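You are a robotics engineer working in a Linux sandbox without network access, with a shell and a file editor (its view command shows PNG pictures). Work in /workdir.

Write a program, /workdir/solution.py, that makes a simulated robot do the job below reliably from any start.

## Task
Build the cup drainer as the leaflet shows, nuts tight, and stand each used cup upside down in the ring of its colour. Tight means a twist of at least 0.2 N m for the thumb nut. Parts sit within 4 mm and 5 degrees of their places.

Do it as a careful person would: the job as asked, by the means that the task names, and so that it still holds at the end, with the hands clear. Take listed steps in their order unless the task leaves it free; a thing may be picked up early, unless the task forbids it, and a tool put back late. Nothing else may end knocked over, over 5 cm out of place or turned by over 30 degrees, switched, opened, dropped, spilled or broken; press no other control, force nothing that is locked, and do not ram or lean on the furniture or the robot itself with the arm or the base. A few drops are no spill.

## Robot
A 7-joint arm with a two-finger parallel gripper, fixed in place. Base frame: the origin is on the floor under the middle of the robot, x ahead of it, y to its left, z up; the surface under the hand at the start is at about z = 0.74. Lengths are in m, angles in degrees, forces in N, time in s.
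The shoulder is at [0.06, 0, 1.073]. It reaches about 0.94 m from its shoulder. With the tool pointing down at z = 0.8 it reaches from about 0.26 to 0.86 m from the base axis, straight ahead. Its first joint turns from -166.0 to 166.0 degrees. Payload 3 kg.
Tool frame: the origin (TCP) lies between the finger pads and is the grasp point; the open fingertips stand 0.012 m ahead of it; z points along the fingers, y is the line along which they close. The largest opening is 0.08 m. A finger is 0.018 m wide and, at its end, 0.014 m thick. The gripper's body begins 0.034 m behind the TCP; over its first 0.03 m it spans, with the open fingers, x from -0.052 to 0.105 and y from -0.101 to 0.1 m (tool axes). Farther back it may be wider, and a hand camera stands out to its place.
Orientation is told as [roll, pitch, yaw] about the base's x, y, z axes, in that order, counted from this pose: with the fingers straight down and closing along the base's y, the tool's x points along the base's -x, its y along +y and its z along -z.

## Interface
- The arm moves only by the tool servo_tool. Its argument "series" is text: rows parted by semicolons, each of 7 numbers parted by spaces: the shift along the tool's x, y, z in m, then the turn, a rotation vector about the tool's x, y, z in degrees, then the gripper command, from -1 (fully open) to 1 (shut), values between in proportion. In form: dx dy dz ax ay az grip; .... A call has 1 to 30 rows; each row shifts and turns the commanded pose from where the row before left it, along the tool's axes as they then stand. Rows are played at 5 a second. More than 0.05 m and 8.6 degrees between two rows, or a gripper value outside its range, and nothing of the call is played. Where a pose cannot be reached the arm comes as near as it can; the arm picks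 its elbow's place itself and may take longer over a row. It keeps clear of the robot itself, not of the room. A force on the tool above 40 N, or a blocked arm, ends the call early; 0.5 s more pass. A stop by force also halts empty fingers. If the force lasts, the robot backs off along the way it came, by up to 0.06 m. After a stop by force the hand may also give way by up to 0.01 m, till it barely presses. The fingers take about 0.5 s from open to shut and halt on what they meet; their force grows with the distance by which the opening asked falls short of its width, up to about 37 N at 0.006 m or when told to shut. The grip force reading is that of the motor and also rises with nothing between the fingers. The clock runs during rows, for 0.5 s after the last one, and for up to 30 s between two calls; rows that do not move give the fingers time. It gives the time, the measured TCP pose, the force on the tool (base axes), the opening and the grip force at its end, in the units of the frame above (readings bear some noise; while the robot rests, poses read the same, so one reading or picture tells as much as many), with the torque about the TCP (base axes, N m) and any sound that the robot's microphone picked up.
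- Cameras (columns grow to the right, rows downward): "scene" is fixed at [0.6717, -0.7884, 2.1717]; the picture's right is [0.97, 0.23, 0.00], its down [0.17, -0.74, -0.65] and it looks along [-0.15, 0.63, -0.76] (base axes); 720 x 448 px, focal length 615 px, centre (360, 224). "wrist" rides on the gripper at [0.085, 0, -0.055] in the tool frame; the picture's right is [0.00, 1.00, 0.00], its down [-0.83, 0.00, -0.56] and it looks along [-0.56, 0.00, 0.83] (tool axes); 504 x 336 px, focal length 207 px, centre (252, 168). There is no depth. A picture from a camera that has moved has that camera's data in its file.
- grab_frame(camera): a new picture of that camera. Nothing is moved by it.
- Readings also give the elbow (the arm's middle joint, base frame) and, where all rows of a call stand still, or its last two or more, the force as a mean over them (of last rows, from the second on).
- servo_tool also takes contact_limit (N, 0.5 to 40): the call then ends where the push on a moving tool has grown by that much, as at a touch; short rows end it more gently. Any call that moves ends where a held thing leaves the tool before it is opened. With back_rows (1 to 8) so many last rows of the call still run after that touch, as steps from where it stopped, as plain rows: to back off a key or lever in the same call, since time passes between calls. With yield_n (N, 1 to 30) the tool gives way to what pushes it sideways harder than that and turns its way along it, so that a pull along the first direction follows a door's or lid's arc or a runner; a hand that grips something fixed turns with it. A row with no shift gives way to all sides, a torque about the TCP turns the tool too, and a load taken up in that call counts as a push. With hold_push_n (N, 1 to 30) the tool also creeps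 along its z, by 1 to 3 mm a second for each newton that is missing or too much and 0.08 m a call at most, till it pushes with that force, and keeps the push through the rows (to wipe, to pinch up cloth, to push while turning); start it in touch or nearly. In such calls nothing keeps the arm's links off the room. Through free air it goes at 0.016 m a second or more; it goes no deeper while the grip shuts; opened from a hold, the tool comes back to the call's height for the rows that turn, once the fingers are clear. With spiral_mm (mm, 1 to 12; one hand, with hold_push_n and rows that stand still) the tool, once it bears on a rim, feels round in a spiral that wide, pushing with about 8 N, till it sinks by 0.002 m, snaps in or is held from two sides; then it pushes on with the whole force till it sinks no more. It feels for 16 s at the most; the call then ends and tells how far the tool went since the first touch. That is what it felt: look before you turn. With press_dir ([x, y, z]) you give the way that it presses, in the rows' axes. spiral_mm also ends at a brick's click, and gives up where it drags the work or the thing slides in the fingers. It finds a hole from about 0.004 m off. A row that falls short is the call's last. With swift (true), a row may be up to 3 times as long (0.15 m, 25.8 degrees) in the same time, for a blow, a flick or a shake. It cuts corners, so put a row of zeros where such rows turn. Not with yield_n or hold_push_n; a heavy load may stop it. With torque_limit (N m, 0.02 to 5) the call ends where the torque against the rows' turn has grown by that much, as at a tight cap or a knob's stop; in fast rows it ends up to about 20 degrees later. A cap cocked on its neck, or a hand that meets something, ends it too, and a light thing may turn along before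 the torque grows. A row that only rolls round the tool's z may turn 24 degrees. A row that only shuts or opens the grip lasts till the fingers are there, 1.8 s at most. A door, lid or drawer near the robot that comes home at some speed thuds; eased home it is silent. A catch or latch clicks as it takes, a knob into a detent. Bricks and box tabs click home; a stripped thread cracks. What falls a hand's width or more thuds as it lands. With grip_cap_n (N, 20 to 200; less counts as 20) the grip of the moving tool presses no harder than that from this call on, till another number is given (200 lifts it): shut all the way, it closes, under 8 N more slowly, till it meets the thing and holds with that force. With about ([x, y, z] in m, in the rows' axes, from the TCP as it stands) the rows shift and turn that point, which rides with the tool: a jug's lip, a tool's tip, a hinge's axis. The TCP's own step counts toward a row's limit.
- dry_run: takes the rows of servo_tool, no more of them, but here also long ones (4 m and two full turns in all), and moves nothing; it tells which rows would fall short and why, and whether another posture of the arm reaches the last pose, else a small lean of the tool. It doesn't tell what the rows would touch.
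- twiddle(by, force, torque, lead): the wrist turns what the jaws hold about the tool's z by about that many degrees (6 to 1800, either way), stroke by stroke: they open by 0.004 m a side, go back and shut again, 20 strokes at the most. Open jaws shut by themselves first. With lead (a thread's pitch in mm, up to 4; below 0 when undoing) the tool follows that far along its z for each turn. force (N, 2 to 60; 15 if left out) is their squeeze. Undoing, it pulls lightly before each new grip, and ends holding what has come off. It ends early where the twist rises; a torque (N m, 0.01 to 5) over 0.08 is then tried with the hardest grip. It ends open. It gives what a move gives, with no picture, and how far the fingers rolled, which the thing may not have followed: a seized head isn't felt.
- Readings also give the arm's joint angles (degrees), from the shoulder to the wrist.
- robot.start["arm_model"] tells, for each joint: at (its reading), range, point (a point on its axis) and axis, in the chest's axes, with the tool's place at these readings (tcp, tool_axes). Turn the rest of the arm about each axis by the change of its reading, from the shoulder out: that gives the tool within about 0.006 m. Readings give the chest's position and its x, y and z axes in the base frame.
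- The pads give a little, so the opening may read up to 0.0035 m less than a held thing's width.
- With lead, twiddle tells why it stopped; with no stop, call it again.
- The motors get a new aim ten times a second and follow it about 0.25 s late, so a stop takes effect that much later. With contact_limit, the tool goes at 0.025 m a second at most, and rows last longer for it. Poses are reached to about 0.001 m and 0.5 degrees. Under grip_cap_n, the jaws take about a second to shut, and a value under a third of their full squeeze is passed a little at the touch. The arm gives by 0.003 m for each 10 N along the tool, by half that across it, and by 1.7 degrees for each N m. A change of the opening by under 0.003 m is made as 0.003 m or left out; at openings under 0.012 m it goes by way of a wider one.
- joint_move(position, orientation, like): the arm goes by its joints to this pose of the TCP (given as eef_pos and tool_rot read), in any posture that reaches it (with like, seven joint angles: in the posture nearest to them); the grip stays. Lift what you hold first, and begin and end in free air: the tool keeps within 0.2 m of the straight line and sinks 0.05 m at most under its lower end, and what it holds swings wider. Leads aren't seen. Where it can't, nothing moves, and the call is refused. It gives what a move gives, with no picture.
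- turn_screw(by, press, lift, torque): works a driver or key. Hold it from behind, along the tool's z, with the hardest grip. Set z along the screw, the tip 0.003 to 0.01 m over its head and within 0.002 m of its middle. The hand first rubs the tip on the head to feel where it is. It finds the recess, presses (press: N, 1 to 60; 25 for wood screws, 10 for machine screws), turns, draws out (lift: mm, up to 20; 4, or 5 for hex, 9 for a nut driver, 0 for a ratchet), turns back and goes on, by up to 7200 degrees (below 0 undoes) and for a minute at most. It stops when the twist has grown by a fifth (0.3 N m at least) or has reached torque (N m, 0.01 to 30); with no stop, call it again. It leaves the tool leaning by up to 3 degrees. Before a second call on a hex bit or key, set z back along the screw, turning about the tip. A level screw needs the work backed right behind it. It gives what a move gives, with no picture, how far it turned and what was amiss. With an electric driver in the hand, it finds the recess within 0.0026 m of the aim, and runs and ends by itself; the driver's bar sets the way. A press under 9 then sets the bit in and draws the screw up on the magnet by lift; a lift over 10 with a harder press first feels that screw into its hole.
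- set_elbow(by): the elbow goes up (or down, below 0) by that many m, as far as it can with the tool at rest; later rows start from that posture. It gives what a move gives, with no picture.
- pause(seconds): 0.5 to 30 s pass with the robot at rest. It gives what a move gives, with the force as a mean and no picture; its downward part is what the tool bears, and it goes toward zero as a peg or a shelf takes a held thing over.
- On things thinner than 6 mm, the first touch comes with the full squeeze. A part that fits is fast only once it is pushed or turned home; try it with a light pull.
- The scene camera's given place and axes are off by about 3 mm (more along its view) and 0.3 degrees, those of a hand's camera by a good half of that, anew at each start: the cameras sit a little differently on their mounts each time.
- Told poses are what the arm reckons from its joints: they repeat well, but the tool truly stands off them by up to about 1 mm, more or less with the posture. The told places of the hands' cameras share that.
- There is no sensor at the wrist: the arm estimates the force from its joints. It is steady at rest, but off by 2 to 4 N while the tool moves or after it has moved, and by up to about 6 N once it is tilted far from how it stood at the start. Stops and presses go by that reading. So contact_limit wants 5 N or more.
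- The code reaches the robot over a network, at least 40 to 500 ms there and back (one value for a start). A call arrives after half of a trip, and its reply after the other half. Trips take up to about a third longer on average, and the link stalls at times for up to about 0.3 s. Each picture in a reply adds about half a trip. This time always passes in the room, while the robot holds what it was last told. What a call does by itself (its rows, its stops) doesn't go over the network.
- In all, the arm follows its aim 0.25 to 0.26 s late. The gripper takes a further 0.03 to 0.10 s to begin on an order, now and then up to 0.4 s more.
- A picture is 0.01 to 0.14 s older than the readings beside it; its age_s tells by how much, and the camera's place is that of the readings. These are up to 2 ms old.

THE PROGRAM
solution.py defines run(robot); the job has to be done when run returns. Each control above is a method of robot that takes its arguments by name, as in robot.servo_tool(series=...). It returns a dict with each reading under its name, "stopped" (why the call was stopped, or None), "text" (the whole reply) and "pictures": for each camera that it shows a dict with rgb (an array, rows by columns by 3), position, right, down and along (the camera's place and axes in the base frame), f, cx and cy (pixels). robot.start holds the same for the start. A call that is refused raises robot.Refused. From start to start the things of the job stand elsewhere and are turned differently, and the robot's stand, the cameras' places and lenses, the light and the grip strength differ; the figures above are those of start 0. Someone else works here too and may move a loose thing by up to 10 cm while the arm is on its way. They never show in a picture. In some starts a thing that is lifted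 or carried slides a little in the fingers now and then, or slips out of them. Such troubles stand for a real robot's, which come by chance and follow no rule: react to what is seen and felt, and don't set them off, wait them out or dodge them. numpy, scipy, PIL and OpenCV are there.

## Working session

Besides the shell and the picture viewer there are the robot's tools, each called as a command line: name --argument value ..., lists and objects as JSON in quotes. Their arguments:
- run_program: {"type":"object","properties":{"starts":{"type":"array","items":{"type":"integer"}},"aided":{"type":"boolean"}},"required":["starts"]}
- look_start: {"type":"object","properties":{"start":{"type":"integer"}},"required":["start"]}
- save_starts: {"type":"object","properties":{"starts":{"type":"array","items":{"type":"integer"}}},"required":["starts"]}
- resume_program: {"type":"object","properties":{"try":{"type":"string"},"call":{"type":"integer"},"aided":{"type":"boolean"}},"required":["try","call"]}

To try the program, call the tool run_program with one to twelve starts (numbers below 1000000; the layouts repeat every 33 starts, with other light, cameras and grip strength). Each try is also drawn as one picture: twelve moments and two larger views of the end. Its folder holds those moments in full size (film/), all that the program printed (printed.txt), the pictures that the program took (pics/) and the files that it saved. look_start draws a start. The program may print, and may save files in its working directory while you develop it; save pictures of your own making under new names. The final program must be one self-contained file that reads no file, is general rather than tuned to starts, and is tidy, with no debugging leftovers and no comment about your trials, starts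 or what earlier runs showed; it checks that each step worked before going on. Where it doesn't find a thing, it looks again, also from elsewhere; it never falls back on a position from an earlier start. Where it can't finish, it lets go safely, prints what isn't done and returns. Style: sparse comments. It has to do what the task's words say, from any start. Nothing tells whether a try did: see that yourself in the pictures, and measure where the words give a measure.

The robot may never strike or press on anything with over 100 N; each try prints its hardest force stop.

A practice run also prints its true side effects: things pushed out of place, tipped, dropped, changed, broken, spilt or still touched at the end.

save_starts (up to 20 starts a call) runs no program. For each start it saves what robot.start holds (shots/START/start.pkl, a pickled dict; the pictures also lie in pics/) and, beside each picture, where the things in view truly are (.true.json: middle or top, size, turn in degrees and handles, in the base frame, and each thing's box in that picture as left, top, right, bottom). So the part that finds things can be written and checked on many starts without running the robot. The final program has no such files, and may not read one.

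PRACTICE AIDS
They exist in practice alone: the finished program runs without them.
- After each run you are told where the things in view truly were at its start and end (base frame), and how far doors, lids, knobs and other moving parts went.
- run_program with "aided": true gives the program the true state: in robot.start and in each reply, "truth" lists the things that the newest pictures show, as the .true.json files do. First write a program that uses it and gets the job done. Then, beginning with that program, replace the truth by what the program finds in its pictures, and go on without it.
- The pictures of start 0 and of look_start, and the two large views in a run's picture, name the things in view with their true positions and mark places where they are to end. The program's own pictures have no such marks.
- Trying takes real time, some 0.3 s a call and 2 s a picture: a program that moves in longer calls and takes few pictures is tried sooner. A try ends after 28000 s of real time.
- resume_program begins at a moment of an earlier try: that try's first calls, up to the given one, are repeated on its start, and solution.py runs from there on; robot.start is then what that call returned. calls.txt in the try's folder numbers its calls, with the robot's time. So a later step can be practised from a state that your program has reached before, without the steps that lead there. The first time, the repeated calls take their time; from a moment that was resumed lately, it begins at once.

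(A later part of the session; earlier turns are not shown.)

run_program --starts '[59,65,37,41,47,49,55,48]' --aided true

```text
start 59: the program ran to its end; ended at 1929 s after 940 calls; force stops 0; side effects: drainer cup green on the floor; picture: runs/050_start59/film.png
truly, at the start (base frame, m): catch beaker middle [0.664, 0.096, 0.775], turned -54.0 degrees; drain hopper middle [0.493, 0.227, 0.765], turned -42.0 degrees; spacer tube middle [0.636, 0.438, 0.777], turned -34.0 degrees; spacer tube middle [0.909, 0.265, 0.773], turned 134.0 degrees; used orange cup middle [0.468, 0.519, 0.78], turned 117.0 degrees; used teal cup middle [0.629, 0.696, 0.78], turned 78.0 degrees; used green cup middle [0.332, 0.408, 0.78], turned 177.0 degrees; thumb nut middle [0.778, 0.317, 0.747], turned -128.0 degrees; thumb nut middle [0.757, 0.133, 0.757], turned -22.0 degrees
truly, at the end (base frame, m): catch beaker middle [0.623, 0.325, 0.795], turned 12.0 degrees; drain hopper middle [0.622, 0.325, 0.86], turned -45.0 degrees; spacer tube middle [0.522, 0.425, 0.797], turned 56.0 degrees; spacer tube middle [0.722, 0.225, 0.797], turned -158.0 degrees; used orange cup middle [0.565, 0.383, 0.917], turned -109.0 degrees; used teal cup middle [0.621, 0.326, 0.917], turned 100.0 degrees; thumb nut middle [0.723, 0.225, 0.884], turned -71.0 degrees; thumb nut middle [0.522, 0.426, 0.884], turned 21.0 degrees; peg board middle [0.806, 0.191, 0.753], turned -45.0 degrees; red mailer left inner wall middle [0.808, 0.036, 0.742], turned to 0.1 degrees (shut 90.0, open 0.0); drainer leaflet middle [0.86, 0.467, 0.873], turned -46.0 degrees; red mailer left wall top middle [0.83, 0.013, 0.742], turned to -0.1 degrees (shut 90.0, open 0.0); red mailer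 left outer wall middle [0.853, -0.01, 0.742], turned to 0.0 degrees (shut 90.0, open 0.0); red mailer left back ear middle [0.919, 0.044, 0.742], turned to -0.0 degrees (shut 90.0, open 0.0); red mailer left front ear middle [0.799, -0.075, 0.742], turned to 0.0 degrees (shut 90.0, open 0.0)
truly, parts that move: red mailer left inner wall turns from 90 (shut) to 0 (open) degrees: 0 at the start, -0.1 to 0.2 on the way, 0.1 at the end; red mailer left wall top turns from 90 (shut) to 0 (open) degrees: 0 at the start, -0.1 to 0 on the way, -0.1 at the end; red mailer left outer wall turns from 90 (shut) to 0 (open) degrees: -0 at the start, -0.1 to 0.1 on the way, 0 at the end; red mailer left back ear turns from 90 (shut) to 0 (open) degrees: 0 at the start, 0 to 0 on the way, -0 at the end; red mailer left front ear turns from 90 (shut) to 0 (open) degrees: -0 at the start, -0 to -0 on the way, 0 at the end; red mailer front wall turns from 90 (shut) to 0 (open) degrees: 0 at the start, 0 to 0.3 on the way, 0.3 at the end; red mailer left lid wing turns from 90 (shut) to 0 (open) degrees: 0 at the start, 0 to 0 on the way, 0 at the end; red mailer right front ear turns from 90 (shut) to 0 (open) degrees: 0 at the start, 0 to 0 on the way, 0 at the end
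^^^^^^^^^^^^^^^^
  File "solution.py", line 1339, in travel
    stopped = arm.swing(ps, Rs, postures[last])
  File "solution.py", line 354, in swing
    stopped = self.read(self.robot.joint_move(position=ps[-1].tolist(), orientation=rpy.tolist(), like=q.tolist()))
                        ~~~~~~~~~~~~~~~~~~~~~^^^^^^^^^^^^^^^^^^^^^^^^^^^^^^^^^^^^^^^^^^^^^^^^^^^^^^^^^^^^^^^^^^^^^
  File "solution.py", line 1835, in f
    if _CALLS[0]>1500 or time.time()-_W0>1800: raise RuntimeError('dev limit')
                                               ^^^^^^^^^^^^^^^^^^^^^^^^^^^^^^^
RuntimeError: dev limit

the held thing left the tool; the commanded pose is now the  x1 | the green cup was not found x7

start 65: the program ran to its end; ended at 1297 s after 737 calls; force stops 0; side effects: none; picture: runs/050_start65/film.png
truly, at the start (base frame, m): catch beaker middle [0.522, 0.302, 0.775], turned -77.0 degrees; drain hopper middle [0.367, 0.474, 0.765], turned -40.0 degrees; spacer tube middle [0.615, 0.289, 0.777], turned -82.0 degrees; spacer tube middle [0.558, 0.631, 0.777], turned -159.0 degrees; used orange cup middle [0.257, 0.753, 0.78], turned -148.0 degrees; used teal cup middle [0.394, 0.79, 0.78], turned -67.0 degrees; used green cup middle [0.176, 0.643, 0.78], turned 152.0 degrees; thumb nut middle [0.699, 0.404, 0.747], turned 100.0 degrees; thumb nut middle [0.493, 0.671, 0.747], turned -137.0 degrees
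truly, at the end (base frame, m): catch beaker middle [0.445, 0.572, 0.795], turned -132.0 degrees; drain hopper middle [0.445, 0.574, 0.86], turned -45.0 degrees; spacer tube middle [0.546, 0.472, 0.797], turned 118.0 degrees; spacer tube middle [0.345, 0.673, 0.797], turned -163.0 degrees; used orange cup middle [0.387, 0.631, 0.917], turned -86.0 degrees; used teal cup middle [0.445, 0.574, 0.917], turned -42.0 degrees; used green cup middle [0.505, 0.516, 0.917], turned 172.0 degrees; thumb nut middle [0.546, 0.472, 0.884], turned 96.0 degrees; thumb nut middle [0.345, 0.673, 0.884], turned 66.0 degrees; peg board middle [0.629, 0.438, 0.753], turned -45.0 degrees; drainer leaflet middle [0.649, 0.806, 0.873], turned -53.0 degrees
truly, parts that move: red mailer left inner wall turns from 90 (shut) to 0 (open) degrees: 0 at the start, -0.1 to 0.3 on the way, 0.2 at the end; red mailer left wall top turns from 90 (shut) to 0 (open) degrees: 0 at the start, -0.3 to 0 on the way, -0.1 at the end; red mailer left front ear turns from 90 (shut) to 0 (open) degrees: -0 at the start, -0.1 to -0 on the way, 0 at the end; red mailer left outer wall turns from 90 (shut) to 0 (open) degrees: -0 at the start, -0.1 to 0.1 on the way, -0.1 at the end; red mailer left back ear turns from 90 (shut) to 0 (open) degrees: 0 at the start, 0 to 0 on the way, 0 at the end; red mailer front wall turns from 90 (shut) to 0 (open) degrees: 0 at the start, 0 to 0.1 on the way, 0.1 at the end; red mailer left lid wing turns from 90 (shut) to 0 (open) degrees: 0 at the start, 0 to 0 on the way, 0 at the end; red mailer right front ear turns from 90 (shut) to 0 (open) degrees: 0 at the start, 0 to 0 on the way, 0 at the end
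the held thing left the tool; the commanded pose is now the  x1 | the second spacer is not in the fingers x1 | The drainer is built and the cups stand in their rings. x1

start 37: the program ran to its end; ended at 1662 s after 904 calls; force stops 0; side effects: none; picture: runs/050_start37/film.png
truly, at the start (base frame, m): catch beaker middle [0.556, 0.102, 0.775], turned -2.0 degrees; drain hopper middle [0.385, 0.329, 0.765], turned -43.0 degrees; spacer tube middle [0.6, 0.366, 0.77], turned 40.0 degrees; spacer tube middle [0.64, 0.228, 0.777], turned 159.0 degrees; used orange cup middle [0.454, 0.623, 0.78], turned -62.0 degrees; used teal cup middle [0.357, 0.686, 0.78], turned -49.0 degrees; used green cup middle [0.22, 0.531, 0.78], turned -153.0 degrees; thumb nut middle [0.557, 0.531, 0.747], turned 175.0 degrees; thumb nut middle [0.616, 0.441, 0.747], turned -89.0 degrees; peg board middle [0.639, 0.329, 0.753], turned -43.0 degrees
truly, at the end (base frame, m): catch beaker middle [0.481, 0.467, 0.795], turned -27.0 degrees; drain hopper middle [0.481, 0.467, 0.86], turned -45.0 degrees; spacer tube middle [0.582, 0.367, 0.797], turned -30.0 degrees; spacer tube middle [0.38, 0.566, 0.797], turned 154.0 degrees; used orange cup middle [0.424, 0.525, 0.917], turned 36.0 degrees; used teal cup middle [0.482, 0.466, 0.917], turned -137.0 degrees; used green cup middle [0.539, 0.409, 0.917], turned -130.0 degrees; thumb nut middle [0.38, 0.567, 0.884], turned 85.0 degrees; thumb nut middle [0.581, 0.366, 0.884], turned 180.0 degrees; drainer leaflet middle [0.65, 0.691, 0.873], turned -52.0 degrees; peg board middle [0.639, 0.329, 0.753], turned -43.0 degrees
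truly, parts that move: red mailer left inner wall turns from 90 (shut) to 0 (open) degrees: 0 at the start, -0.1 to 0.1 on the way, 0 at the end; red mailer left wall top turns from 90 (shut) to 0 (open) degrees: 0 at the start, -0.1 to 0.3 on the way, -0 at the end; red mailer left outer wall turns from 90 (shut) to 0 (open) degrees: -0 at the start, -0.1 to 0.1 on the way, 0 at the end; red mailer left back ear turns from 90 (shut) to 0 (open) degrees: 0 at the start, 0 to 0 on the way, 0 at the end; red mailer left front ear turns from 90 (shut) to 0 (open) degrees: -0 at the start, -0 to -0 on the way, 0 at the end; red mailer left lid wing turns from 90 (shut) to 0 (open) degrees: 0 at the start, 0 to 0 on the way, -0 at the end; red mailer back wall turns from 90 (shut) to 0 (open) degrees: -0 at the start, -0.1 to -0 on the way, -0 at the end; red mailer front wall turns from 90 (shut) to 0 (open) degrees: 0 at the start, 0 to 0.1 on the way, 0.1 at the end
the held thing left the tool; the commanded pose is now the  x2 | the second spacer is not in the fingers x2 | The drainer is built and the cups stand in their rings. x1

start 41: the program ran to its end; ended at 1265 s after 627 calls; force stops 0; side effects: none; picture: runs/050_start41/film.png
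truly, at the start (base frame, m): catch beaker middle [0.542, 0.308, 0.775], turned 164.0 degrees; drain hopper middle [0.167, 0.349, 0.765], turned -38.0 degrees; spacer tube middle [0.278, 0.361, 0.777], turned 18.0 degrees; spacer tube middle [0.335, 0.105, 0.78], turned 17.0 degrees; used orange cup middle [0.169, 0.683, 0.78], turned 167.0 degrees; used teal cup middle [0.279, 0.615, 0.78], turned 127.0 degrees; used green cup middle [0.021, 0.524, 0.78], turned 40.0 degrees; thumb nut middle [0.463, 0.388, 0.757], turned 147.0 degrees; thumb nut middle [0.369, 0.477, 0.747], turned -82.0 degrees; peg board middle [0.441, 0.335, 0.753], turned -48.0 degrees; red mailer left lid wing middle [0.522, 0.234, 0.741], turned to 0.0 degrees (shut 90.0, open 0.0); red mailer left back ear middle [0.474, 0.161, 0.742], turned to 0.0 degrees (shut 90.0, open 0.0); red mailer left inner wall middle [0.371, 0.116, 0.741], turned to -0.0 degrees (shut 90.0, open 0.0); red mailer left wall top middle [0.4, 0.102, 0.742], turned to -0.0 degrees (shut 90.0, open 0.0); drainer leaflet middle [0.494, 0.657, 0.873], turned -52.0 degrees; red mailer left outer wall middle [0.429, 0.088, 0.742], turned to 0.0 degrees (shut 90.0, open 0.0)
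truly, at the end (base frame, m): catch beaker middle [0.268, 0.467, 0.795], turned -91.0 degrees; drain hopper middle [0.269, 0.467, 0.86], turned -45.0 degrees; spacer tube middle [0.168, 0.567, 0.797], turned 53.0 degrees; spacer tube middle [0.369, 0.366, 0.797], turned 44.0 degrees; used orange cup middle [0.211, 0.525, 0.917], turned 36.0 degrees; used teal cup middle [0.27, 0.467, 0.917], turned 7.0 degrees; used green cup middle [0.327, 0.409, 0.917], turned 96.0 degrees; thumb nut middle [0.369, 0.366, 0.884], turned 44.0 degrees; thumb nut middle [0.168, 0.567, 0.884], turned -76.0 degrees; peg board middle [0.441, 0.335, 0.753], turned -48.0 degrees; drainer leaflet middle [0.494, 0.657, 0.873], turned -52.0 degrees
truly, parts that move: red mailer left lid wing turns from 90 (shut) to 0 (open) degrees: 0 at the start, -0.1 to 0 on the way, -0.1 at the end; red mailer left back ear turns from 90 (shut) to 0 (open) degrees: 0 at the start, 0 to 0 on the way, 0 at the end; red mailer left inner wall turns from 90 (shut) to 0 (open) degrees: -0 at the start, -0 to -0 on the way, 0 at the end; red mailer left wall top turns from 90 (shut) to 0 (open) degrees: -0 at the start, -0 to -0 on the way, 0 at the end; red mailer left outer wall turns from 90 (shut) to 0 (open) degrees: 0 at the start, 0 to 0 on the way, 0 at the end; red mailer lid turns from 90 (shut) to 0 (open) degrees: -0 at the start, -0.1 to -0 on the way, -0 at the end; red mailer back wall turns from 90 (shut) to 0 (open) degrees: -0 at the start, -0 to -0 on the way, 0 at the end; red mailer tuck flap turns from 90 (shut) to 0 (open) degrees: -0 at the start, -0.2 to 0.1 on the way, -0.1 at the end
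The drainer is built and the cups stand in their rings. x1

start 47: the program ran to its end; ended at 1444 s after 691 calls; force stops 0; side effects: none; picture: runs/050_start47/film.png
truly, at the start (base frame, m): catch beaker middle [0.359, 0.269, 0.775], turned -18.0 degrees; drain hopper middle [0.206, 0.468, 0.765], turned 127.0 degrees; spacer tube middle [0.431, 0.594, 0.777], turned 26.0 degrees; spacer tube middle [0.385, 0.452, 0.765], turned -126.0 degrees; used orange cup middle [0.075, 0.754, 0.78], turned 73.0 degrees; used teal cup middle [0.228, 0.791, 0.78], turned -125.0 degrees; used green cup middle [-0.007, 0.685, 0.78], turned 116.0 degrees; thumb nut middle [0.357, 0.679, 0.747], turned -131.0 degrees; thumb nut middle [0.282, 0.716, 0.747], turned -34.0 degrees
truly, at the end (base frame, m): catch beaker middle [0.269, 0.608, 0.795], turned -62.0 degrees; drain hopper middle [0.269, 0.608, 0.86], turned -45.0 degrees; spacer tube middle [0.369, 0.508, 0.797], turned -9.0 degrees; spacer tube middle [0.168, 0.708, 0.797], turned -4.0 degrees; used orange cup middle [0.21, 0.667, 0.917], turned 160.0 degrees; used teal cup middle [0.268, 0.608, 0.917], turned 3.0 degrees; used green cup middle [0.326, 0.549, 0.917], turned 110.0 degrees; thumb nut middle [0.369, 0.508, 0.884], turned 73.0 degrees; thumb nut middle [0.168, 0.709, 0.884], turned 50.0 degrees; drainer leaflet middle [0.502, 0.742, 0.873], turned -43.0 degrees; peg board middle [0.456, 0.47, 0.753], turned -33.0 degrees
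truly, parts that move: red mailer left inner wall turns from 90 (shut) to 0 (open) degrees: 0 at the start, 0 to 0 on the way, -0 at the end; red mailer left wall top turns from 90 (shut) to 0 (open) degrees: 0 at the start, 0 to 0 on the way, -0 at the end; red mailer left outer wall turns from 90 (shut) to 0 (open) degrees: -0 at the start, -0 to -0 on the way, -0 at the end; red mailer left back ear turns from 90 (shut) to 0 (open) degrees: 0 at the start, 0 to 0 on the way, -0 at the end; red mailer left front ear turns from 90 (shut) to 0 (open) degrees: -0 at the start, -0 to -0 on the way, -0 at the end; red mailer back wall turns from 90 (shut) to 0 (open) degrees: -0 at the start, -0 to -0 on the way, -0 at the end; red mailer left lid wing turns from 90 (shut) to 0 (open) degrees: 0 at the start, 0 to 0 on the way, -0 at the end; red mailer lid turns from 90 (shut) to 0 (open) degrees: -0 at the start, -0 to 0.1 on the way, 0.1 at the end
not where it was: teal cup x1 | The drainer is built and the cups stand in their rings. x1

start 49: the program ran to its end; ended at 1768 s after 1065 calls; force stops 0; side effects: drainer cup orange broken; picture: runs/050_start49/film.png
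truly, at the start (base frame, m): catch beaker middle [0.541, -0.179, 0.775], turned -170.0 degrees; drain hopper middle [0.549, 0.104, 0.765], turned -91.0 degrees; spacer tube middle [0.665, -0.141, 0.787], turned 17.0 degrees; spacer tube middle [0.605, -0.109, 0.777], turned -156.0 degrees; used orange cup middle [0.815, 0.182, 0.78], turned -138.0 degrees; used teal cup middle [0.758, 0.3, 0.78], turned 73.0 degrees; used green cup middle [0.541, 0.35, 0.78], turned -49.0 degrees; thumb nut middle [0.616, -0.161, 0.747], turned -167.0 degrees; thumb nut middle [0.705, -0.099, 0.75], turned -179.0 degrees
truly, at the end (base frame, m): catch beaker middle [0.72, 0.09, 0.795], turned -170.0 degrees; drain hopper middle [0.72, 0.09, 0.86], turned -90.0 degrees; spacer tube middle [0.72, -0.052, 0.797], turned -148.0 degrees; used orange cup middle [0.816, -0.292, 0.764], turned 88.0 degrees; used teal cup middle [0.758, 0.3, 0.78], turned 73.0 degrees; used green cup middle [0.739, -0.269, 0.782], turned -69.0 degrees; thumb nut middle [0.72, -0.052, 0.884], turned 163.0 degrees; red mailer left back ear middle [0.73, -0.32, 0.742], turned to -0.0 degrees (shut 90.0, open 0.0); red mailer left wall top middle [0.645, -0.279, 0.742], turned to -0.0 degrees (shut 90.0, open 0.0); red mailer left inner wall middle [0.645, -0.247, 0.742], turned to 0.0 degrees (shut 90.0, open 0.0); red mailer left lid wing middle [0.816, -0.332, 0.742], turned to 0.0 degrees (shut 90.0, open 0.0); red mailer left outer wall middle [0.645, -0.312, 0.742], turned to 0.0 degrees (shut 90.0, open 0.0); peg board middle [0.755, -0.135, 0.753], turned -90.0 degrees; red mailer lid middle [0.816, -0.43, 0.742], turned to 0.0 degrees (shut 90.0, open 0.0); red mailer tuck flap middle [0.896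, -0.43, 0.742], turned to 0.0 degrees (shut 90.0, open 0.0); mailer leaflet middle [1.064, -0.46, 0.873], turned -90.0 degrees
truly, parts that move: red mailer left inner wall turns from 90 (shut) to 0 (open) degrees: 0 at the start, 0 to 0 on the way, 0 at the end; red mailer left wall top turns from 90 (shut) to 0 (open) degrees: 0 at the start, 0 to 0 on the way, -0 at the end; red mailer left outer wall turns from 90 (shut) to 0 (open) degrees: -0 at the start, -0 to -0 on the way, 0 at the end; red mailer left back ear turns from 90 (shut) to 0 (open) degrees: 0 at the start, 0 to 0 on the way, -0 at the end; red mailer left front ear turns from 90 (shut) to 0 (open) degrees: -0 at the start, -0 to -0 on the way, -0 at the end; red mailer left lid wing turns from 90 (shut) to 0 (open) degrees: 0 at the start, 0 to 0 on the way, 0 at the end; red mailer back wall turns from 90 (shut) to 0 (open) degrees: -0 at the start, -0 to -0 on the way, 0 at the end; red mailer front wall turns from 90 (shut) to 0 (open) degrees: 0 at the start, 0 to 0 on the way, -0 at the end
^^^^^^^^
  File "solution.py", line 1850, in new
    r=old(s,*a,**k)
  File "solution.py", line 372, in jaws
    return self.play([[0] * 6], **options)
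           ~~~~~~~~~^^^^^^^^^^^^^^^^^^^^^^
  File "solution.py", line 323, in play
    stopped = self.read(self.robot.servo_tool(series=series, **options))
                        ~~~~~~~~~~~~~~~~~~~~~^^^^^^^^^^^^^^^^^^^^^^^^^^
  File "solution.py", line 1835, in f
    if _CALLS[0]>1500 or time.time()-_W0>1800: raise RuntimeError('dev limit')
                                               ^^^^^^^^^^^^^^^^^^^^^^^^^^^^^^^
RuntimeError: dev limit

the orange cup is not in the fingers x3 | the orange cup lies differently x1 | the orange cup was not found x1 | the second nut lies differently x4 | not where it was: second nut x1

start 55: the program ran to its end; ended at 1333 s after 832 calls; force stops 0; side effects: none; picture: runs/050_start55/film.png
truly, at the start (base frame, m): catch beaker middle [0.566, -0.237, 0.775], turned -107.0 degrees; drain hopper middle [0.556, 0.023, 0.765], turned -91.0 degrees; spacer tube middle [0.678, -0.312, 0.752], turned 3.0 degrees; spacer tube middle [0.861, 0.043, 0.777], turned 138.0 degrees; used orange cup middle [0.77, 0.193, 0.78], turned 45.0 degrees; used teal cup middle [0.828, -0.131, 0.78], turned 44.0 degrees; used green cup middle [0.61, 0.264, 0.78], turned -62.0 degrees; thumb nut middle [0.875, -0.217, 0.747], turned -153.0 degrees; thumb nut middle [0.794, 0.071, 0.747], turned -176.0 degrees
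truly, at the end (base frame, m): catch beaker middle [0.72, -0.009, 0.795], turned -137.0 degrees; drain hopper middle [0.719, -0.009, 0.86], turned -90.0 degrees; spacer tube middle [0.72, -0.152, 0.797], turned 166.0 degrees; spacer tube middle [0.72, 0.133, 0.797], turned -161.0 degrees; used orange cup middle [0.718, 0.074, 0.917], turned 14.0 degrees; used teal cup middle [0.722, -0.009, 0.917], turned -167.0 degrees; used green cup middle [0.719, -0.091, 0.917], turned -56.0 degrees; thumb nut middle [0.72, -0.152, 0.884], turned -100.0 degrees; thumb nut middle [0.72, 0.132, 0.884], turned 51.0 degrees; peg board middle [0.725, -0.235, 0.753], turned -89.0 degrees; drainer leaflet middle [1.013, 0.063, 0.873], turned -88.0 degrees
truly, parts that move: red mailer left inner wall turns from 90 (shut) to 0 (open) degrees: -0 at the start, -0 to 0.1 on the way, -0 at the end; red mailer left wall top turns from 90 (shut) to 0 (open) degrees: -0 at the start, -0.1 to -0 on the way, -0.1 at the end; red mailer left outer wall turns from 90 (shut) to 0 (open) degrees: 0 at the start, 0 to 0.1 on the way, 0.1 at the end; red mailer left back ear turns from 90 (shut) to 0 (open) degrees: 0 at the start, 0 to 0 on the way, 0 at the end; red mailer left front ear turns from 90 (shut) to 0 (open) degrees: -0 at the start, -0 to -0 on the way, -0 at the end; red mailer left lid wing turns from 90 (shut) to 0 (open) degrees: -0 at the start, -0 to -0 on the way, -0 at the end; red mailer front wall turns from 90 (shut) to 0 (open) degrees: -0 at the start, -0 to -0 on the way, 0 at the end; red mailer lid turns from 90 (shut) to 0 (open) degrees: 0 at the start, 0 to 0 on the way, 0 at the end
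the held thing left the tool; the commanded pose is now the  x1 | the first spacer is not in the fingers x1 | not where it was: teal cup, second nut x1 | The drainer is built and the cups stand in their rings. x1

start 48: the program ran to its end; ended at 1331 s after 653 calls; force stops 0; side effects: none; picture: runs/050_start48/film.png
truly, at the start (base frame, m): catch beaker middle [0.433, 0.275, 0.775], turned 60.0 degrees; drain hopper middle [0.269, 0.419, 0.765], turned -49.0 degrees; spacer tube middle [0.455, 0.402, 0.777], turned -101.0 degrees; spacer tube middle [0.563, 0.42, 0.787], turned -48.0 degrees; used orange cup middle [0.181, 0.75, 0.78], turned 168.0 degrees; used teal cup middle [0.365, 0.679, 0.78], turned -153.0 degrees; used green cup middle [0.048, 0.612, 0.78], turned -109.0 degrees; thumb nut middle [0.459, 0.596, 0.747], turned -72.0 degrees; thumb nut middle [0.595, 0.377, 0.754], turned -131.0 degrees
truly, at the end (base frame, m): catch beaker middle [0.339, 0.537, 0.795], turned -166.0 degrees; drain hopper middle [0.339, 0.538, 0.86], turned -45.0 degrees; spacer tube middle [0.239, 0.638, 0.797], turned 3.0 degrees; spacer tube middle [0.44, 0.437, 0.797], turned -103.0 degrees; used orange cup middle [0.281, 0.596, 0.917], turned 55.0 degrees; used teal cup middle [0.339, 0.538, 0.917], turned 157.0 degrees; used green cup middle [0.397, 0.48, 0.917], turned 15.0 degrees; thumb nut middle [0.239, 0.638, 0.884], turned -166.0 degrees; thumb nut middle [0.44, 0.437, 0.884], turned -27.0 degrees; drainer leaflet middle [0.559, 0.764, 0.873], turned -55.0 degrees; peg board middle [0.566, 0.405, 0.753], turned -39.0 degrees
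truly, parts that move: red mailer left inner wall turns from 90 (shut) to 0 (open) degrees: 0 at the start, 0 to 0 on the way, -0 at the end; red mailer left wall top turns from 90 (shut) to 0 (open) degrees: 0 at the start, 0 to 0 on the way, -0 at the end; red mailer left outer wall turns from 90 (shut) to 0 (open) degrees: -0 at the start, -0 to -0 on the way, 0 at the end; red mailer left back ear turns from 90 (shut) to 0 (open) degrees: 0 at the start, -0.1 to 0 on the way, -0 at the end; red mailer left front ear turns from 90 (shut) to 0 (open) degrees: -0 at the start, -0 to -0 on the way, -0 at the end; red mailer left lid wing turns from 90 (shut) to 0 (open) degrees: 0 at the start, -0.1 to 0 on the way, -0 at the end; red mailer back wall turns from 90 (shut) to 0 (open) degrees: -0 at the start, -0 to -0 on the way, -0 at the end; red mailer front wall turns from 90 (shut) to 0 (open) degrees: 0 at the start, 0 to 0 on the way, 0 at the end
stopped in row 2: the held thing left the tool; the commande x1 | the beaker is not in the fingers x1 | the held thing left the tool; the commanded pose is now the  x1 | the first nut is not in the fingers x1 | The drainer is built and the cups stand in their rings. x1
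```

```bash
cd /workdir; grep -B26 -A5 -m1 "left the tool" runs/050_start59/log.txt | cut -c1-140; echo; sed -n '9,200p' runs/050_start49/log.txt | grep -n "orange" | head -20 | cut -c1-120
```

```text
  watch v92 0.89/1.0 a0.62 (1.2 -0.5 0.8) 
  jaws 57.5 0.0601 13.3
  hold v93 0.76/0.7 a0.77 [13.2  1.  21.8] lean29.3 side-0.3 w 0.0601 12.5 (0.8 0.4 -0.0)
[c511 v93 t1167 cpu162] put base [ 0.02  -0.14   0.008] tilt80
  hold v94 0.79/0.7 a0.86 [13.2  1.  21.8] lean29.3 side-0.3 w 0.0601 13.1 (1.2 -0.8 1.0) 80/81
  lower True [-0.  -0.3  1.7] yaw-120 tilt-51 roll0
[c526 v95 t1193 cpu163] SEARCH green cup
 find green cup True 0.78/3.0 a0.84 (0.8 0.2 0.4) 82/81
  left v98 0.78/1.0 a0.82 off [ 2.2 -1.3  0. ] (0.8 0.2 0.4) 82/81
[c538 v98 t1212 cpu166] FETCH green cup 
[c538 v98 t1212 cpu168] take [0. 0. 0.] lean-90.0 side0.0 yaw61 tilt-8 roll-0 cost0.2 q [ 26  30  -2 126  -7  30 -30]
  watch v99 0.72/1.0 a0.73 (0.8 0.3 0.6) 82/81 
  watch v100 0.33/0.6 a0.38 (0.7 0.4 0.6) 82/81 
  jaws 51.9 0.0538 14.0
  hold v101 0.21/0.8 a0.30 [-0.2 -0.   0.3] lean-89.9 side0.0 w 0.0538 13.2 (-0.2 0.1 -0.3) 82/81
[c552 v101 t1236 cpu170] put base [ 0.24  -0.14   0.008] tilt80
  hold v102 0.35/0.8 a0.31 [-0.2 -0.   0.3] lean-89.9 side0.0 w 0.0538 13.7 (0.7 0.1 -0.5) 80/79
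  lower True [-0.2  0.  -0.8] yaw-60 tilt-10 roll0
  left v103 0.82/1.0 a0.79 off [1. 0. 0.] (1.0 -0.2 0.4) 80/81
[c565 v103 t1257 cpu171] FETCH green cup 
[c565 v103 t1257 cpu174] take [19.2  0.  16.1] lean-130.0 side0.0 yaw-61 tilt-50 roll0 cost2.5 q [-12  63   6  70  33  83  39]
  watch v104 0.83/1.0 a0.74 (0.7 0.4 0.4) 82/81 
  watch v105 0.82/1.0 a0.69 (0.9 -0.0 0.6) 82/81 
  jaws 45.0 0.0484 15.7
  hold v106 0.87/0.8 a0.48 [18.8  0.  15.5] lean-129.5 side0.0 w 0.048 14.6 (0.3 -0.2 0.5) 82/81
[c579 v106 t1280 cpu177] put base [ 0.24 -0.14  0.02] tilt180
  STOP joint_move the held thing left the tool; the commanded pose is now the measured one
>> Retrying: the held thing left the tool; the commanded pose is now the measured one
  TEXT servo_tool heard: thud, thud, thud
[c586 v107 t1295 cpu177] SEARCH green cup
 find green cup False  
 find green cup False  

36:[c109 v24 t159 cpu47] FETCH orange cup BLOCKER
77:[c225 v42 t437 cpu63] FETCH orange cup BLOCKER
87:[c252 v47 t472 cpu72] FETCH orange cup BLOCKER
97:[c278 v52 t506 cpu81] FETCH orange cup BLOCKER
107:[c305 v57 t540 cpu91] FETCH orange cup BLOCKER
117:[c331 v62 t576 cpu101] FETCH orange cup BLOCKER
127:[c357 v67 t610 cpu111] FETCH orange cup BLOCKER
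137:[c383 v72 t645 cpu122] FETCH orange cup BLOCKER
147:[c409 v77 t680 cpu132] FETCH orange cup BLOCKER
157:[c435 v82 t714 cpu142] FETCH orange cup BLOCKER
167:[c461 v87 t749 cpu152] FETCH orange cup BLOCKER
177:[c487 v92 t783 cpu162] FETCH orange cup BLOCKER
187:[c513 v97 t817 cpu170] FETCH orange cup BLOCKER
```

```bash
cd /workdir; sed -n '10,108p' runs/050_start49/log.txt | grep -v "sighted\|inspect" | cut -c1-135
```

```text
[c17 v5 t19 cpu32] FETCH beaker 
[c17 v5 t19 cpu32] take [ 0.  0. 20.] lean-0.0 side0.0 yaw-0 tilt0 roll-0 cost0.2 q [-21  24   0 134   0  22 -21]
  watch v6 0.95/1.0 a0.94 (-0.4 -0.0 1.3) 
  watch v7 0.93/1.0 a0.90 (-0.3 0.1 0.5) 
  hold v8 0.93/0.7 a0.92 [-0.4  0.  20.6] lean0.1 side-0.0 w 0.0559 41.2 (-0.3 0.6 0.6)
[c30 v8 t63 cpu33] put base [0.    0.    0.035] tilt0
  hold v9 0.45/0.7 a0.82 [-0.4  0.  20.6] lean0.1 side-0.0 w 0.0559 40.4 (-1.0 0.1 0.9)
  lower True [-0.3 -0.4  1.1] yaw0 tilt0 roll-0
  left v10 0.78/0.8 a0.65 off [ 0.4 -0.5  0.1] (-0.0 -0.2 -0.2)
[c50 v12 t84 cpu38] FETCH first spacer 
[c50 v12 t84 cpu39] take [ 0.   0.  27.5] lean-0.0 side0.0 yaw30 tilt0 roll-0 cost0.1 q [-13  34   0 111   0  35 -43]
  watch v13 0.72/1.0 a0.83 (-0.7 0.1 1.0) 
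  watch v14 0.76/1.0 a0.89 (-0.7 -0.1 1.1) 
  hold v15 0.61/0.7 a0.82 [-0.3  0.1 27.7] lean-0.0 side-0.0 w 0.02 41.5 (-1.0 0.3 0.8)
[c63 v15 t103 cpu40] put base [-0.142  0.     0.085] tilt0
  hold v16 0.89/0.7 a0.89 [-0.3  0.1 27.7] lean-0.0 side-0.0 w 0.02 41.0 (-0.7 0.3 1.0)
  lower True [ 0.2  0.2 -0.2] yaw40 tilt0 roll0
  left v17 0.56/0.9 a0.87 off [0.4 0.3 0. ] (-0.7 0.2 0.5)
[c76 v17 t118 cpu43] FETCH second spacer 
[c76 v17 t118 cpu44] take [ 0.   0.  27.5] lean-0.0 side0.0 yaw20 tilt0 roll-0 cost0.2 q [-11  27   0 125   0  27 -31]
  watch v18 0.78/1.0 a0.94 (-0.6 0.2 0.9) 
  watch v19 0.79/1.0 a0.92 (-0.6 0.2 1.2) 
  hold v20 0.77/0.7 a0.89 [-0.5  0.  27.7] lean-0.0 side-0.0 w 0.0192 42.0 (-0.3 -0.4 0.4)
[c89 v20 t135 cpu45] put base [0.142 0.    0.085] tilt0
  hold v21 0.85/0.7 a0.87 [-0.5  0.  27.7] lean-0.0 side-0.0 w 0.0192 41.0 (-0.1 0.2 0.9)
  lower True [0.3 0.4 0.7] yaw30 tilt0 roll0
  left v22 0.55/0.9 a0.90 off [0.6 0.4 0. ] (-0.2 0.6 0.6)
[c109 v24 t159 cpu47] FETCH orange cup BLOCKER
[c109 v24 t159 cpu48] take [ 0.  0. 25.] lean-0.0 side0.0 yaw100 tilt-0 roll-0 cost0.3 q [ 14  63   0  59   0  58 -86]
  watch v25 0.74/1.0 a0.62 (0.2 -0.1 0.3) 
  watch v26 0.77/0.8 a0.65 (0.2 -0.5 0.4) 
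  jaws 57.3 0.0588 13.3
  hold v27 0.82/0.8 a0.72 [ 0.4  0.  24.7] lean-0.2 side-0.0 w 0.0588 12.4 (0.1 -0.4 0.7)
[c123 v27 t175 cpu49] put base [0.36 0.02 0.02] tilt0
  hold v28 0.80/0.8 a0.82 [ 0.4  0.  24.7] lean-0.2 side-0.0 w 0.0588 12.8 (-0.4 0.4 0.8)
  lower True [-0.1  0.1  0.5] yaw80 tilt-0 roll-0
  left v29 0.79/1.0 a0.71 off [-0.4 -0.1 -0. ] (-0.8 -0.0 -0.0)
[c136 v29 t191 cpu51] FETCH hopper 
[c136 v29 t191 cpu51] take [ -0. -41.   1.] lean-0.0 side0.0 yaw-1 tilt0 roll0 cost0.3 q [ 17  26   0 134   0  20  17]
  watch v30 0.93/1.0 a0.90 (-1.0 0.2 0.3) y0.2 
  watch v31 0.79/0.5 a0.78 (-0.9 0.3 0.2) y0.2 
  hold v32 0.81/0.6 a0.74 [ -0.  -41.    1.1] lean0.2 side-0.0 w 0.0192 40.6 (-1.0 0.7 -0.3) y0.1
[c151 v32 t211 cpu53] put base [0.    0.    0.117] tilt0
  hold v33 0.77/0.6 a0.73 [ -0.  -41.    1.1] lean0.2 side-0.0 w 0.0192 41.1 (-0.5 -0.0 -0.5) y-0.1
  lower True [ 0.8 -0.3  0.1] yaw0 tilt0 roll0
  left v34 0.93/1.0 a0.86 off [ 0.5 -0.2  0.2] (-0.5 -0.1 0.1) y0.0
[c170 v36 t233 cpu57] FETCH first nut 
[c170 v36 t233 cpu58] take [0. 0. 9.] lean-0.0 side0.0 yaw10 tilt0 roll-0 cost0.2 q [-16  36   0 119   0  25 -26]
  watch v37 0.92/1.0 a0.89 (-0.1 -0.3 0.5) 
  hole 5.1
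  watch v38 0.72/1.0 a0.65 (-0.1 -0.1 0.7) 
  hold v39 0.75/0.6 a0.84 [-0.5  0.   9.2] lean1.3 side0.1 w 0.0266 40.8 (0.6 0.4 -0.0) 1/0
[c183 v39 t251 cpu59] put hopper [-0.142  0.     0.016] tilt0
  hold v40 0.80/0.6 a0.81 [-0.5  0.   9.2] lean1.3 side0.1 w 0.0266 41.2 (0.3 0.2 -0.4) 0/1
  lower True [0.3 0.9 0.1] yaw90 tilt1 roll0
  left v41 0.86/1.0 a0.88 off [0.1 0.6 0.1] (-0.4 0.2 -0.3)
[c195 v41 t265 cpu60] tighten first nut
  twiddle 720.0 5 [0.7199, 0.2321, 0.8979] [-0.5, -0.4, -90.4] [0.05, -0.01, 0.03]
  twiddle 720.0 5 [0.7201, 0.2321, 0.8986] [-0.6, 0.0, -90.6] [-0.02, -0.2, -0.05]
  twiddle 720.0 5 [0.7199, 0.2317, 0.8984] [-0.6, -0.2, -90.5] [0.13, -0.11, -0.01]
  STOP twiddle the twist at the wrist rose to the torque asked for
  twiddle 11.0 2 [0.72, 0.2319, 0.9011] [0.1, 0.3, 73.5] [-0.05, -0.37, 0.02]
  STOP servo_tool stopped in row 3: the torque grew by the amount asked; the commanded pose is now the measured one
 tightened [0.7197 0.2317 0.8865] (-0.3 -0.3 0.5)
[c225 v42 t437 cpu63] FETCH orange cup BLOCKER
[c225 v42 t437 cpu66] take [ 0.  0. 25.] lean-0.0 side0.0 yaw30 tilt-0 roll-0 cost0.1 q [-22  52   0  79   0  49 -52]
  watch v43 0.83/1.0 a0.71 (-0.7 0.5 -0.3) 
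  watch v44 0.81/0.8 a0.72 (-0.9 0.3 -0.4) 
  jaws 57.5 0.0596 14.6
  hold v45 0.83/0.8 a0.82 [ 0.5 -0.  25.6] lean0.2 side0.0 w 0.0588 13.0 (-0.9 -0.7 0.1)
[c240 v45 t458 cpu69] put base [0.36 0.02 0.02] tilt0
  hold v46 0.71/0.8 a0.80 [ 0.5 -0.  25.6] lean0.2 side0.0 w 0.0588 12.9 (-0.2 0.3 -0.2)
  lower True [ 0.2  0.5 -0.1] yaw-20 tilt0 roll0
  left v47 0.76/1.0 a0.71 off [-0.4  0.2 -0.1] (-0.8 0.3 -0.1)
[c252 v47 t472 cpu72] FETCH orange cup BLOCKER
[c252 v47 t472 cpu75] take [ 0.  0. 25.] lean-0.0 side0.0 yaw30 tilt-0 roll0 cost0.1 q [-22  52   0  79   0  49 -52]
  watch v48 0.79/1.0 a0.73 (-0.8 0.4 -0.3) 
  watch v49 0.86/0.8 a0.70 (-0.6 0.3 0.3) 
  jaws 57.4 0.0592 10.9
  hold v50 0.86/0.8 a0.80 [ 0.  0. 25.] lean0.0 side-0.0 w 0.0588 10.5 (-0.8 0.1 -0.1)
[c266 v50 t492 cpu78] put base [0.36 0.02 0.02] tilt0
  hold v51 0.86/0.8 a0.83 [ 0.  0. 25.] lean0.0 side-0.0 w 0.0588 10.9 (-0.5 0.1 -0.2)
  lower True [ 0.2 -0.1  0.2] yaw30 tilt0 roll0
  left v52 0.79/1.0 a0.72 off [-0.  0. -0.] (-0.5 0.1 -0.0)
[c278 v52 t506 cpu81] FETCH orange cup BLOCKER
[c278 v52 t506 cpu84] take [ 0.  0. 25.] lean-0.0 side0.0 yaw30 tilt0 roll-0 cost0.1 q [-22  52   0  79   0  49 -52]
  watch v53 0.79/1.0 a0.69 (0.6 0.6 -1.3) 
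  watch v54 0.81/0.9 a0.71 (-0.6 -0.0 0.2) 
```

View /workdir/runs/050_start49/film.png

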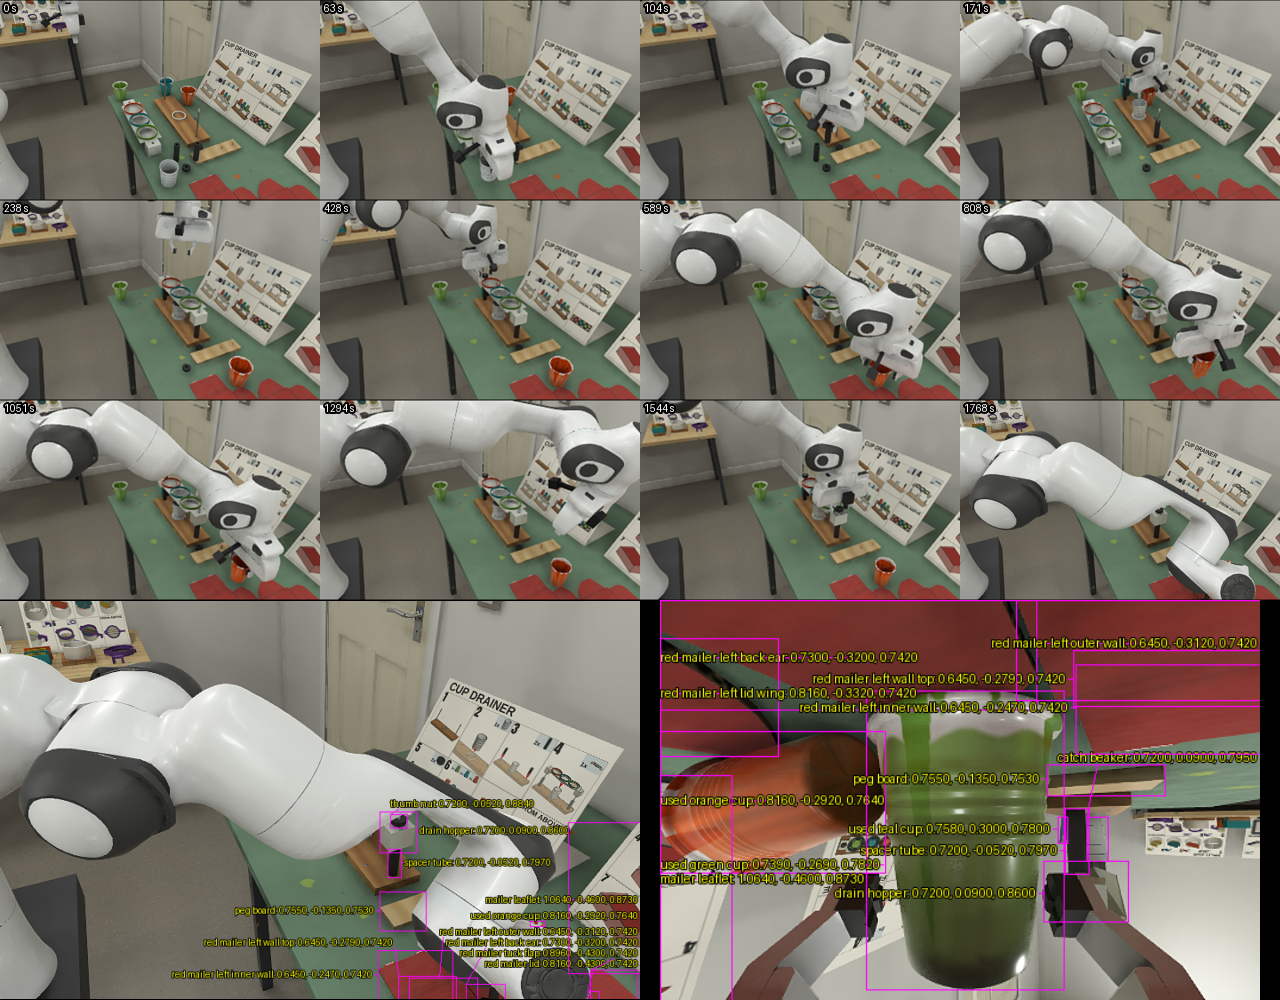

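```bash
cd /workdir; grep -n "jaws" runs/050_start49/log.txt | cut -c1-40 | tr '\n' ' ' | sed 's/  jaws//g' | cut -c1-900; echo; grep -B14 -A3 -m1 "orange cup is not in" runs/050_start49/log.txt | cut -c1-130; grep -n "crack\|heard" runs/050_start49/log.txt | head -5; awk '/FETCH second nut/{f=1} f' runs/050_start49/log.txt | grep -v "sighted\|inspect" | head -40 | cut -c1-130
```

```text
48: 57.3 0.0588 13.3 89: 57.5 0.0596 14.6 99: 57.4 0.0592 10.9 109: 57.4 0.0592 9.4 119: 57.6 0.0596 10.1 129: 57.0 0.0588 11.2 139: 57.4 0.0596 11.7 149: 57.2 0.0588 10.2 159: 57.4 0.0592 11.1 169: 57.4 0.0592 11.6 179: 57.2 0.0585 11.2 189: 57.2 0.0588 10.9 199: 57.1 0.0588 10.9 209: 57.2 0.0581 9.0 225: 57.0 0.0559 4.9 226: 55.4 0.0562 4.3 236: 57.0 0.057 5.5 238: 55.4 0.0566 6.9 250: 57.4 0.0588 11.0 260: 57.7 0.0577 13.7 261: 56.1 0.0577 9.4 271: 57.3 0.0573 3.2 273: 55.7 0.0559 14.8 293: 57.3 0.0577 14.3 352: 60.2 0.0651 14.9 362: 44.8 0.0466 15.4 396:    self.arm.jaws(opening_for(self.h 400:  File "solution.py", line 372, in j 

  hold v101 0.78/0.8 a0.75 [ 0.3 -0.1 24.1] lean0.0 side0.0 w 0.0588 10.8 (-0.1 -0.9 0.1)
  lower True [-0.3  0.2  0.1] yaw70 tilt0 roll0
  left v102 0.80/1.0 a0.74 off [-0.7  0.3 -0. ] (-0.1 -0.6 -0.0)
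[c539 v102 t852 cpu180] FETCH orange cup BLOCKER
[c539 v102 t852 cpu183] take [ 0.  0. 25.] lean-0.0 side0.0 yaw30 tilt0 roll-0 cost0.1 q [-22  52   0  79   0  49 -52]
  watch v103 0.84/1.0 a0.67 (-0.2 -0.2 -0.8) 
  watch v104 0.81/0.8 a0.65 (-0.5 -0.5 0.2) 
  jaws 57.2 0.0581 9.0
  STOP servo_tool stopped in row 2: the held thing left the tool; the commanded pose is now the measured one
  TEXT servo_tool heard: crack
[c555 v104 t875 cpu183] SEARCH orange cup
 find orange cup False  
 find orange cup False  
 find orange cup True 0.70/5.7 a0.48 (-0.9 0.6 0.6)
>> Retrying: the orange cup is not in the fingers
[c595 v115 t923 cpu196] FETCH orange cup BLOCKER
[c595 v115 t923 cpu199] take [ 0.  0. 25.] lean-0.0 side0.0 yaw28 tilt0 roll-0 cost0.1 q [-22  52   0  80   0  49 -49]
  watch v116 0.76/1.0 a0.59 (2.9 2.0 -5.5) 5/0 ALONE
211:  TEXT servo_tool heard: crack
[c893 v177 t1337 cpu290] FETCH second nut 
[c893 v177 t1337 cpu298] take [ 0.  0. 12.] lean30.0 side0.0 yaw90 tilt30 roll0 cost4.1 q [ -21   50    7   92   30   52 -128]
  hole 10.0
  watch v178 0.59/0.7 a0.71 (-0.4 0.5 2.6) 180/19 
>> Retrying: the second nut lies differently
[c898 v178 t1359 cpu299] FETCH second nut 
[c898 v178 t1359 cpu307] take [0. 0. 9.] lean-150.0 side0.0 yaw90 tilt30 roll0 cost5.9 q [ -21   50    7   92   30   51 -128]
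  hole 10.3
  watch v179 0.59/0.7 a0.76 (-0.4 0.4 1.1) 180/19 
[c908 v180 t1378 cpu308] SEARCH second nut
 find second nut True 0.71/3.0 a0.58 (-0.6 0.9 0.4) 0/19
>> Retrying: not where it was: second nut
[c920 v183 t1393 cpu310] FETCH second nut 
[c920 v183 t1393 cpu320] take [0. 0. 9.] lean30.0 side0.0 yaw90 tilt30 roll0 cost5.7 q [ -21   50    7   92   30   51 -128]
  hole 9.8
  watch v184 0.49/0.7 a0.66 (-0.4 0.7 4.1) 180/19 
>> Retrying: the second nut lies differently
[c924 v184 t1410 cpu322] FETCH second nut 
[c924 v184 t1410 cpu331] take [0. 0. 9.] lean-150.0 side0.0 yaw90 tilt30 roll-0 cost5.4 q [ -21   50    7   92   30   51 -128]
  hole 5.5
  watch v185 0.74/0.9 a0.70 (-0.3 0.1 -1.6) 12/19 
>> Retrying: the second nut lies differently
[c928 v185 t1423 cpu332] FETCH second nut 
[c928 v185 t1423 cpu340] take [ 0.  0. 12.] lean40.0 side0.0 yaw90 tilt28 roll1 cost5.5 q [ -21   49    7   94   30   49 -128]
  watch v186 0.87/1.0 a0.76 (-0.4 0.3 -0.3) 21/19 
>> Retrying: the second nut lies differently
[c942 v188 t1450 cpu343] FETCH second nut 
[c942 v188 t1450 cpu352] take [0. 0. 9.] lean50.0 side0.0 yaw90 tilt29 roll1 cost3.4 q [ -21   49    7   93   30   50 -128]
  watch v189 0.88/1.0 a0.75 (-0.3 0.2 -0.3) 22/19 
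  watch v190 0.68/0.5 a0.42 (-0.4 0.3 -0.4) 22/19 
  hold v191 0.47/0.5 a0.40 [-0.1  0.   9.6] lean50.2 side-0.0 w 0.0266 41.4 (-0.7 0.5 -1.0) 22/20
[c957 v191 t1477 cpu361] put hopper [0.142 0.    0.016] tilt0
  hold v192 0.67/0.5 a0.68 [1.  0.1 9.6] lean53.2 side-0.5 w 0.0266 41.0 (-0.2 0.0 -1.1) 3/3
  lower True [ 0.2 -0.2 -0.2] yaw101 tilt53 roll1
  left v193 0.47/1.0 a0.68 off [-0.2 -0.1 -0.1] (-0.3 -0.3 -0.4)
[c970 v193 t1499 cpu362] tighten second nut
  twiddle 720.0 5 [0.7199, -0.0518, 0.8985] [-0.1, 0.3, -90.6] [0.11, -0.21, 0.01]
  twiddle 720.0 5 [0.72, -0.0522, 0.8987] [0.1, 0.3, -90.1] [0.16, -0.12, -0.14]
  twiddle 720.0 5 [0.7198, -0.0516, 0.8984] [0.1, 0.1, -90.4] [0.07, -0.11, -0.12]
  STOP twiddle the twist at the wrist rose to the torque asked for
```

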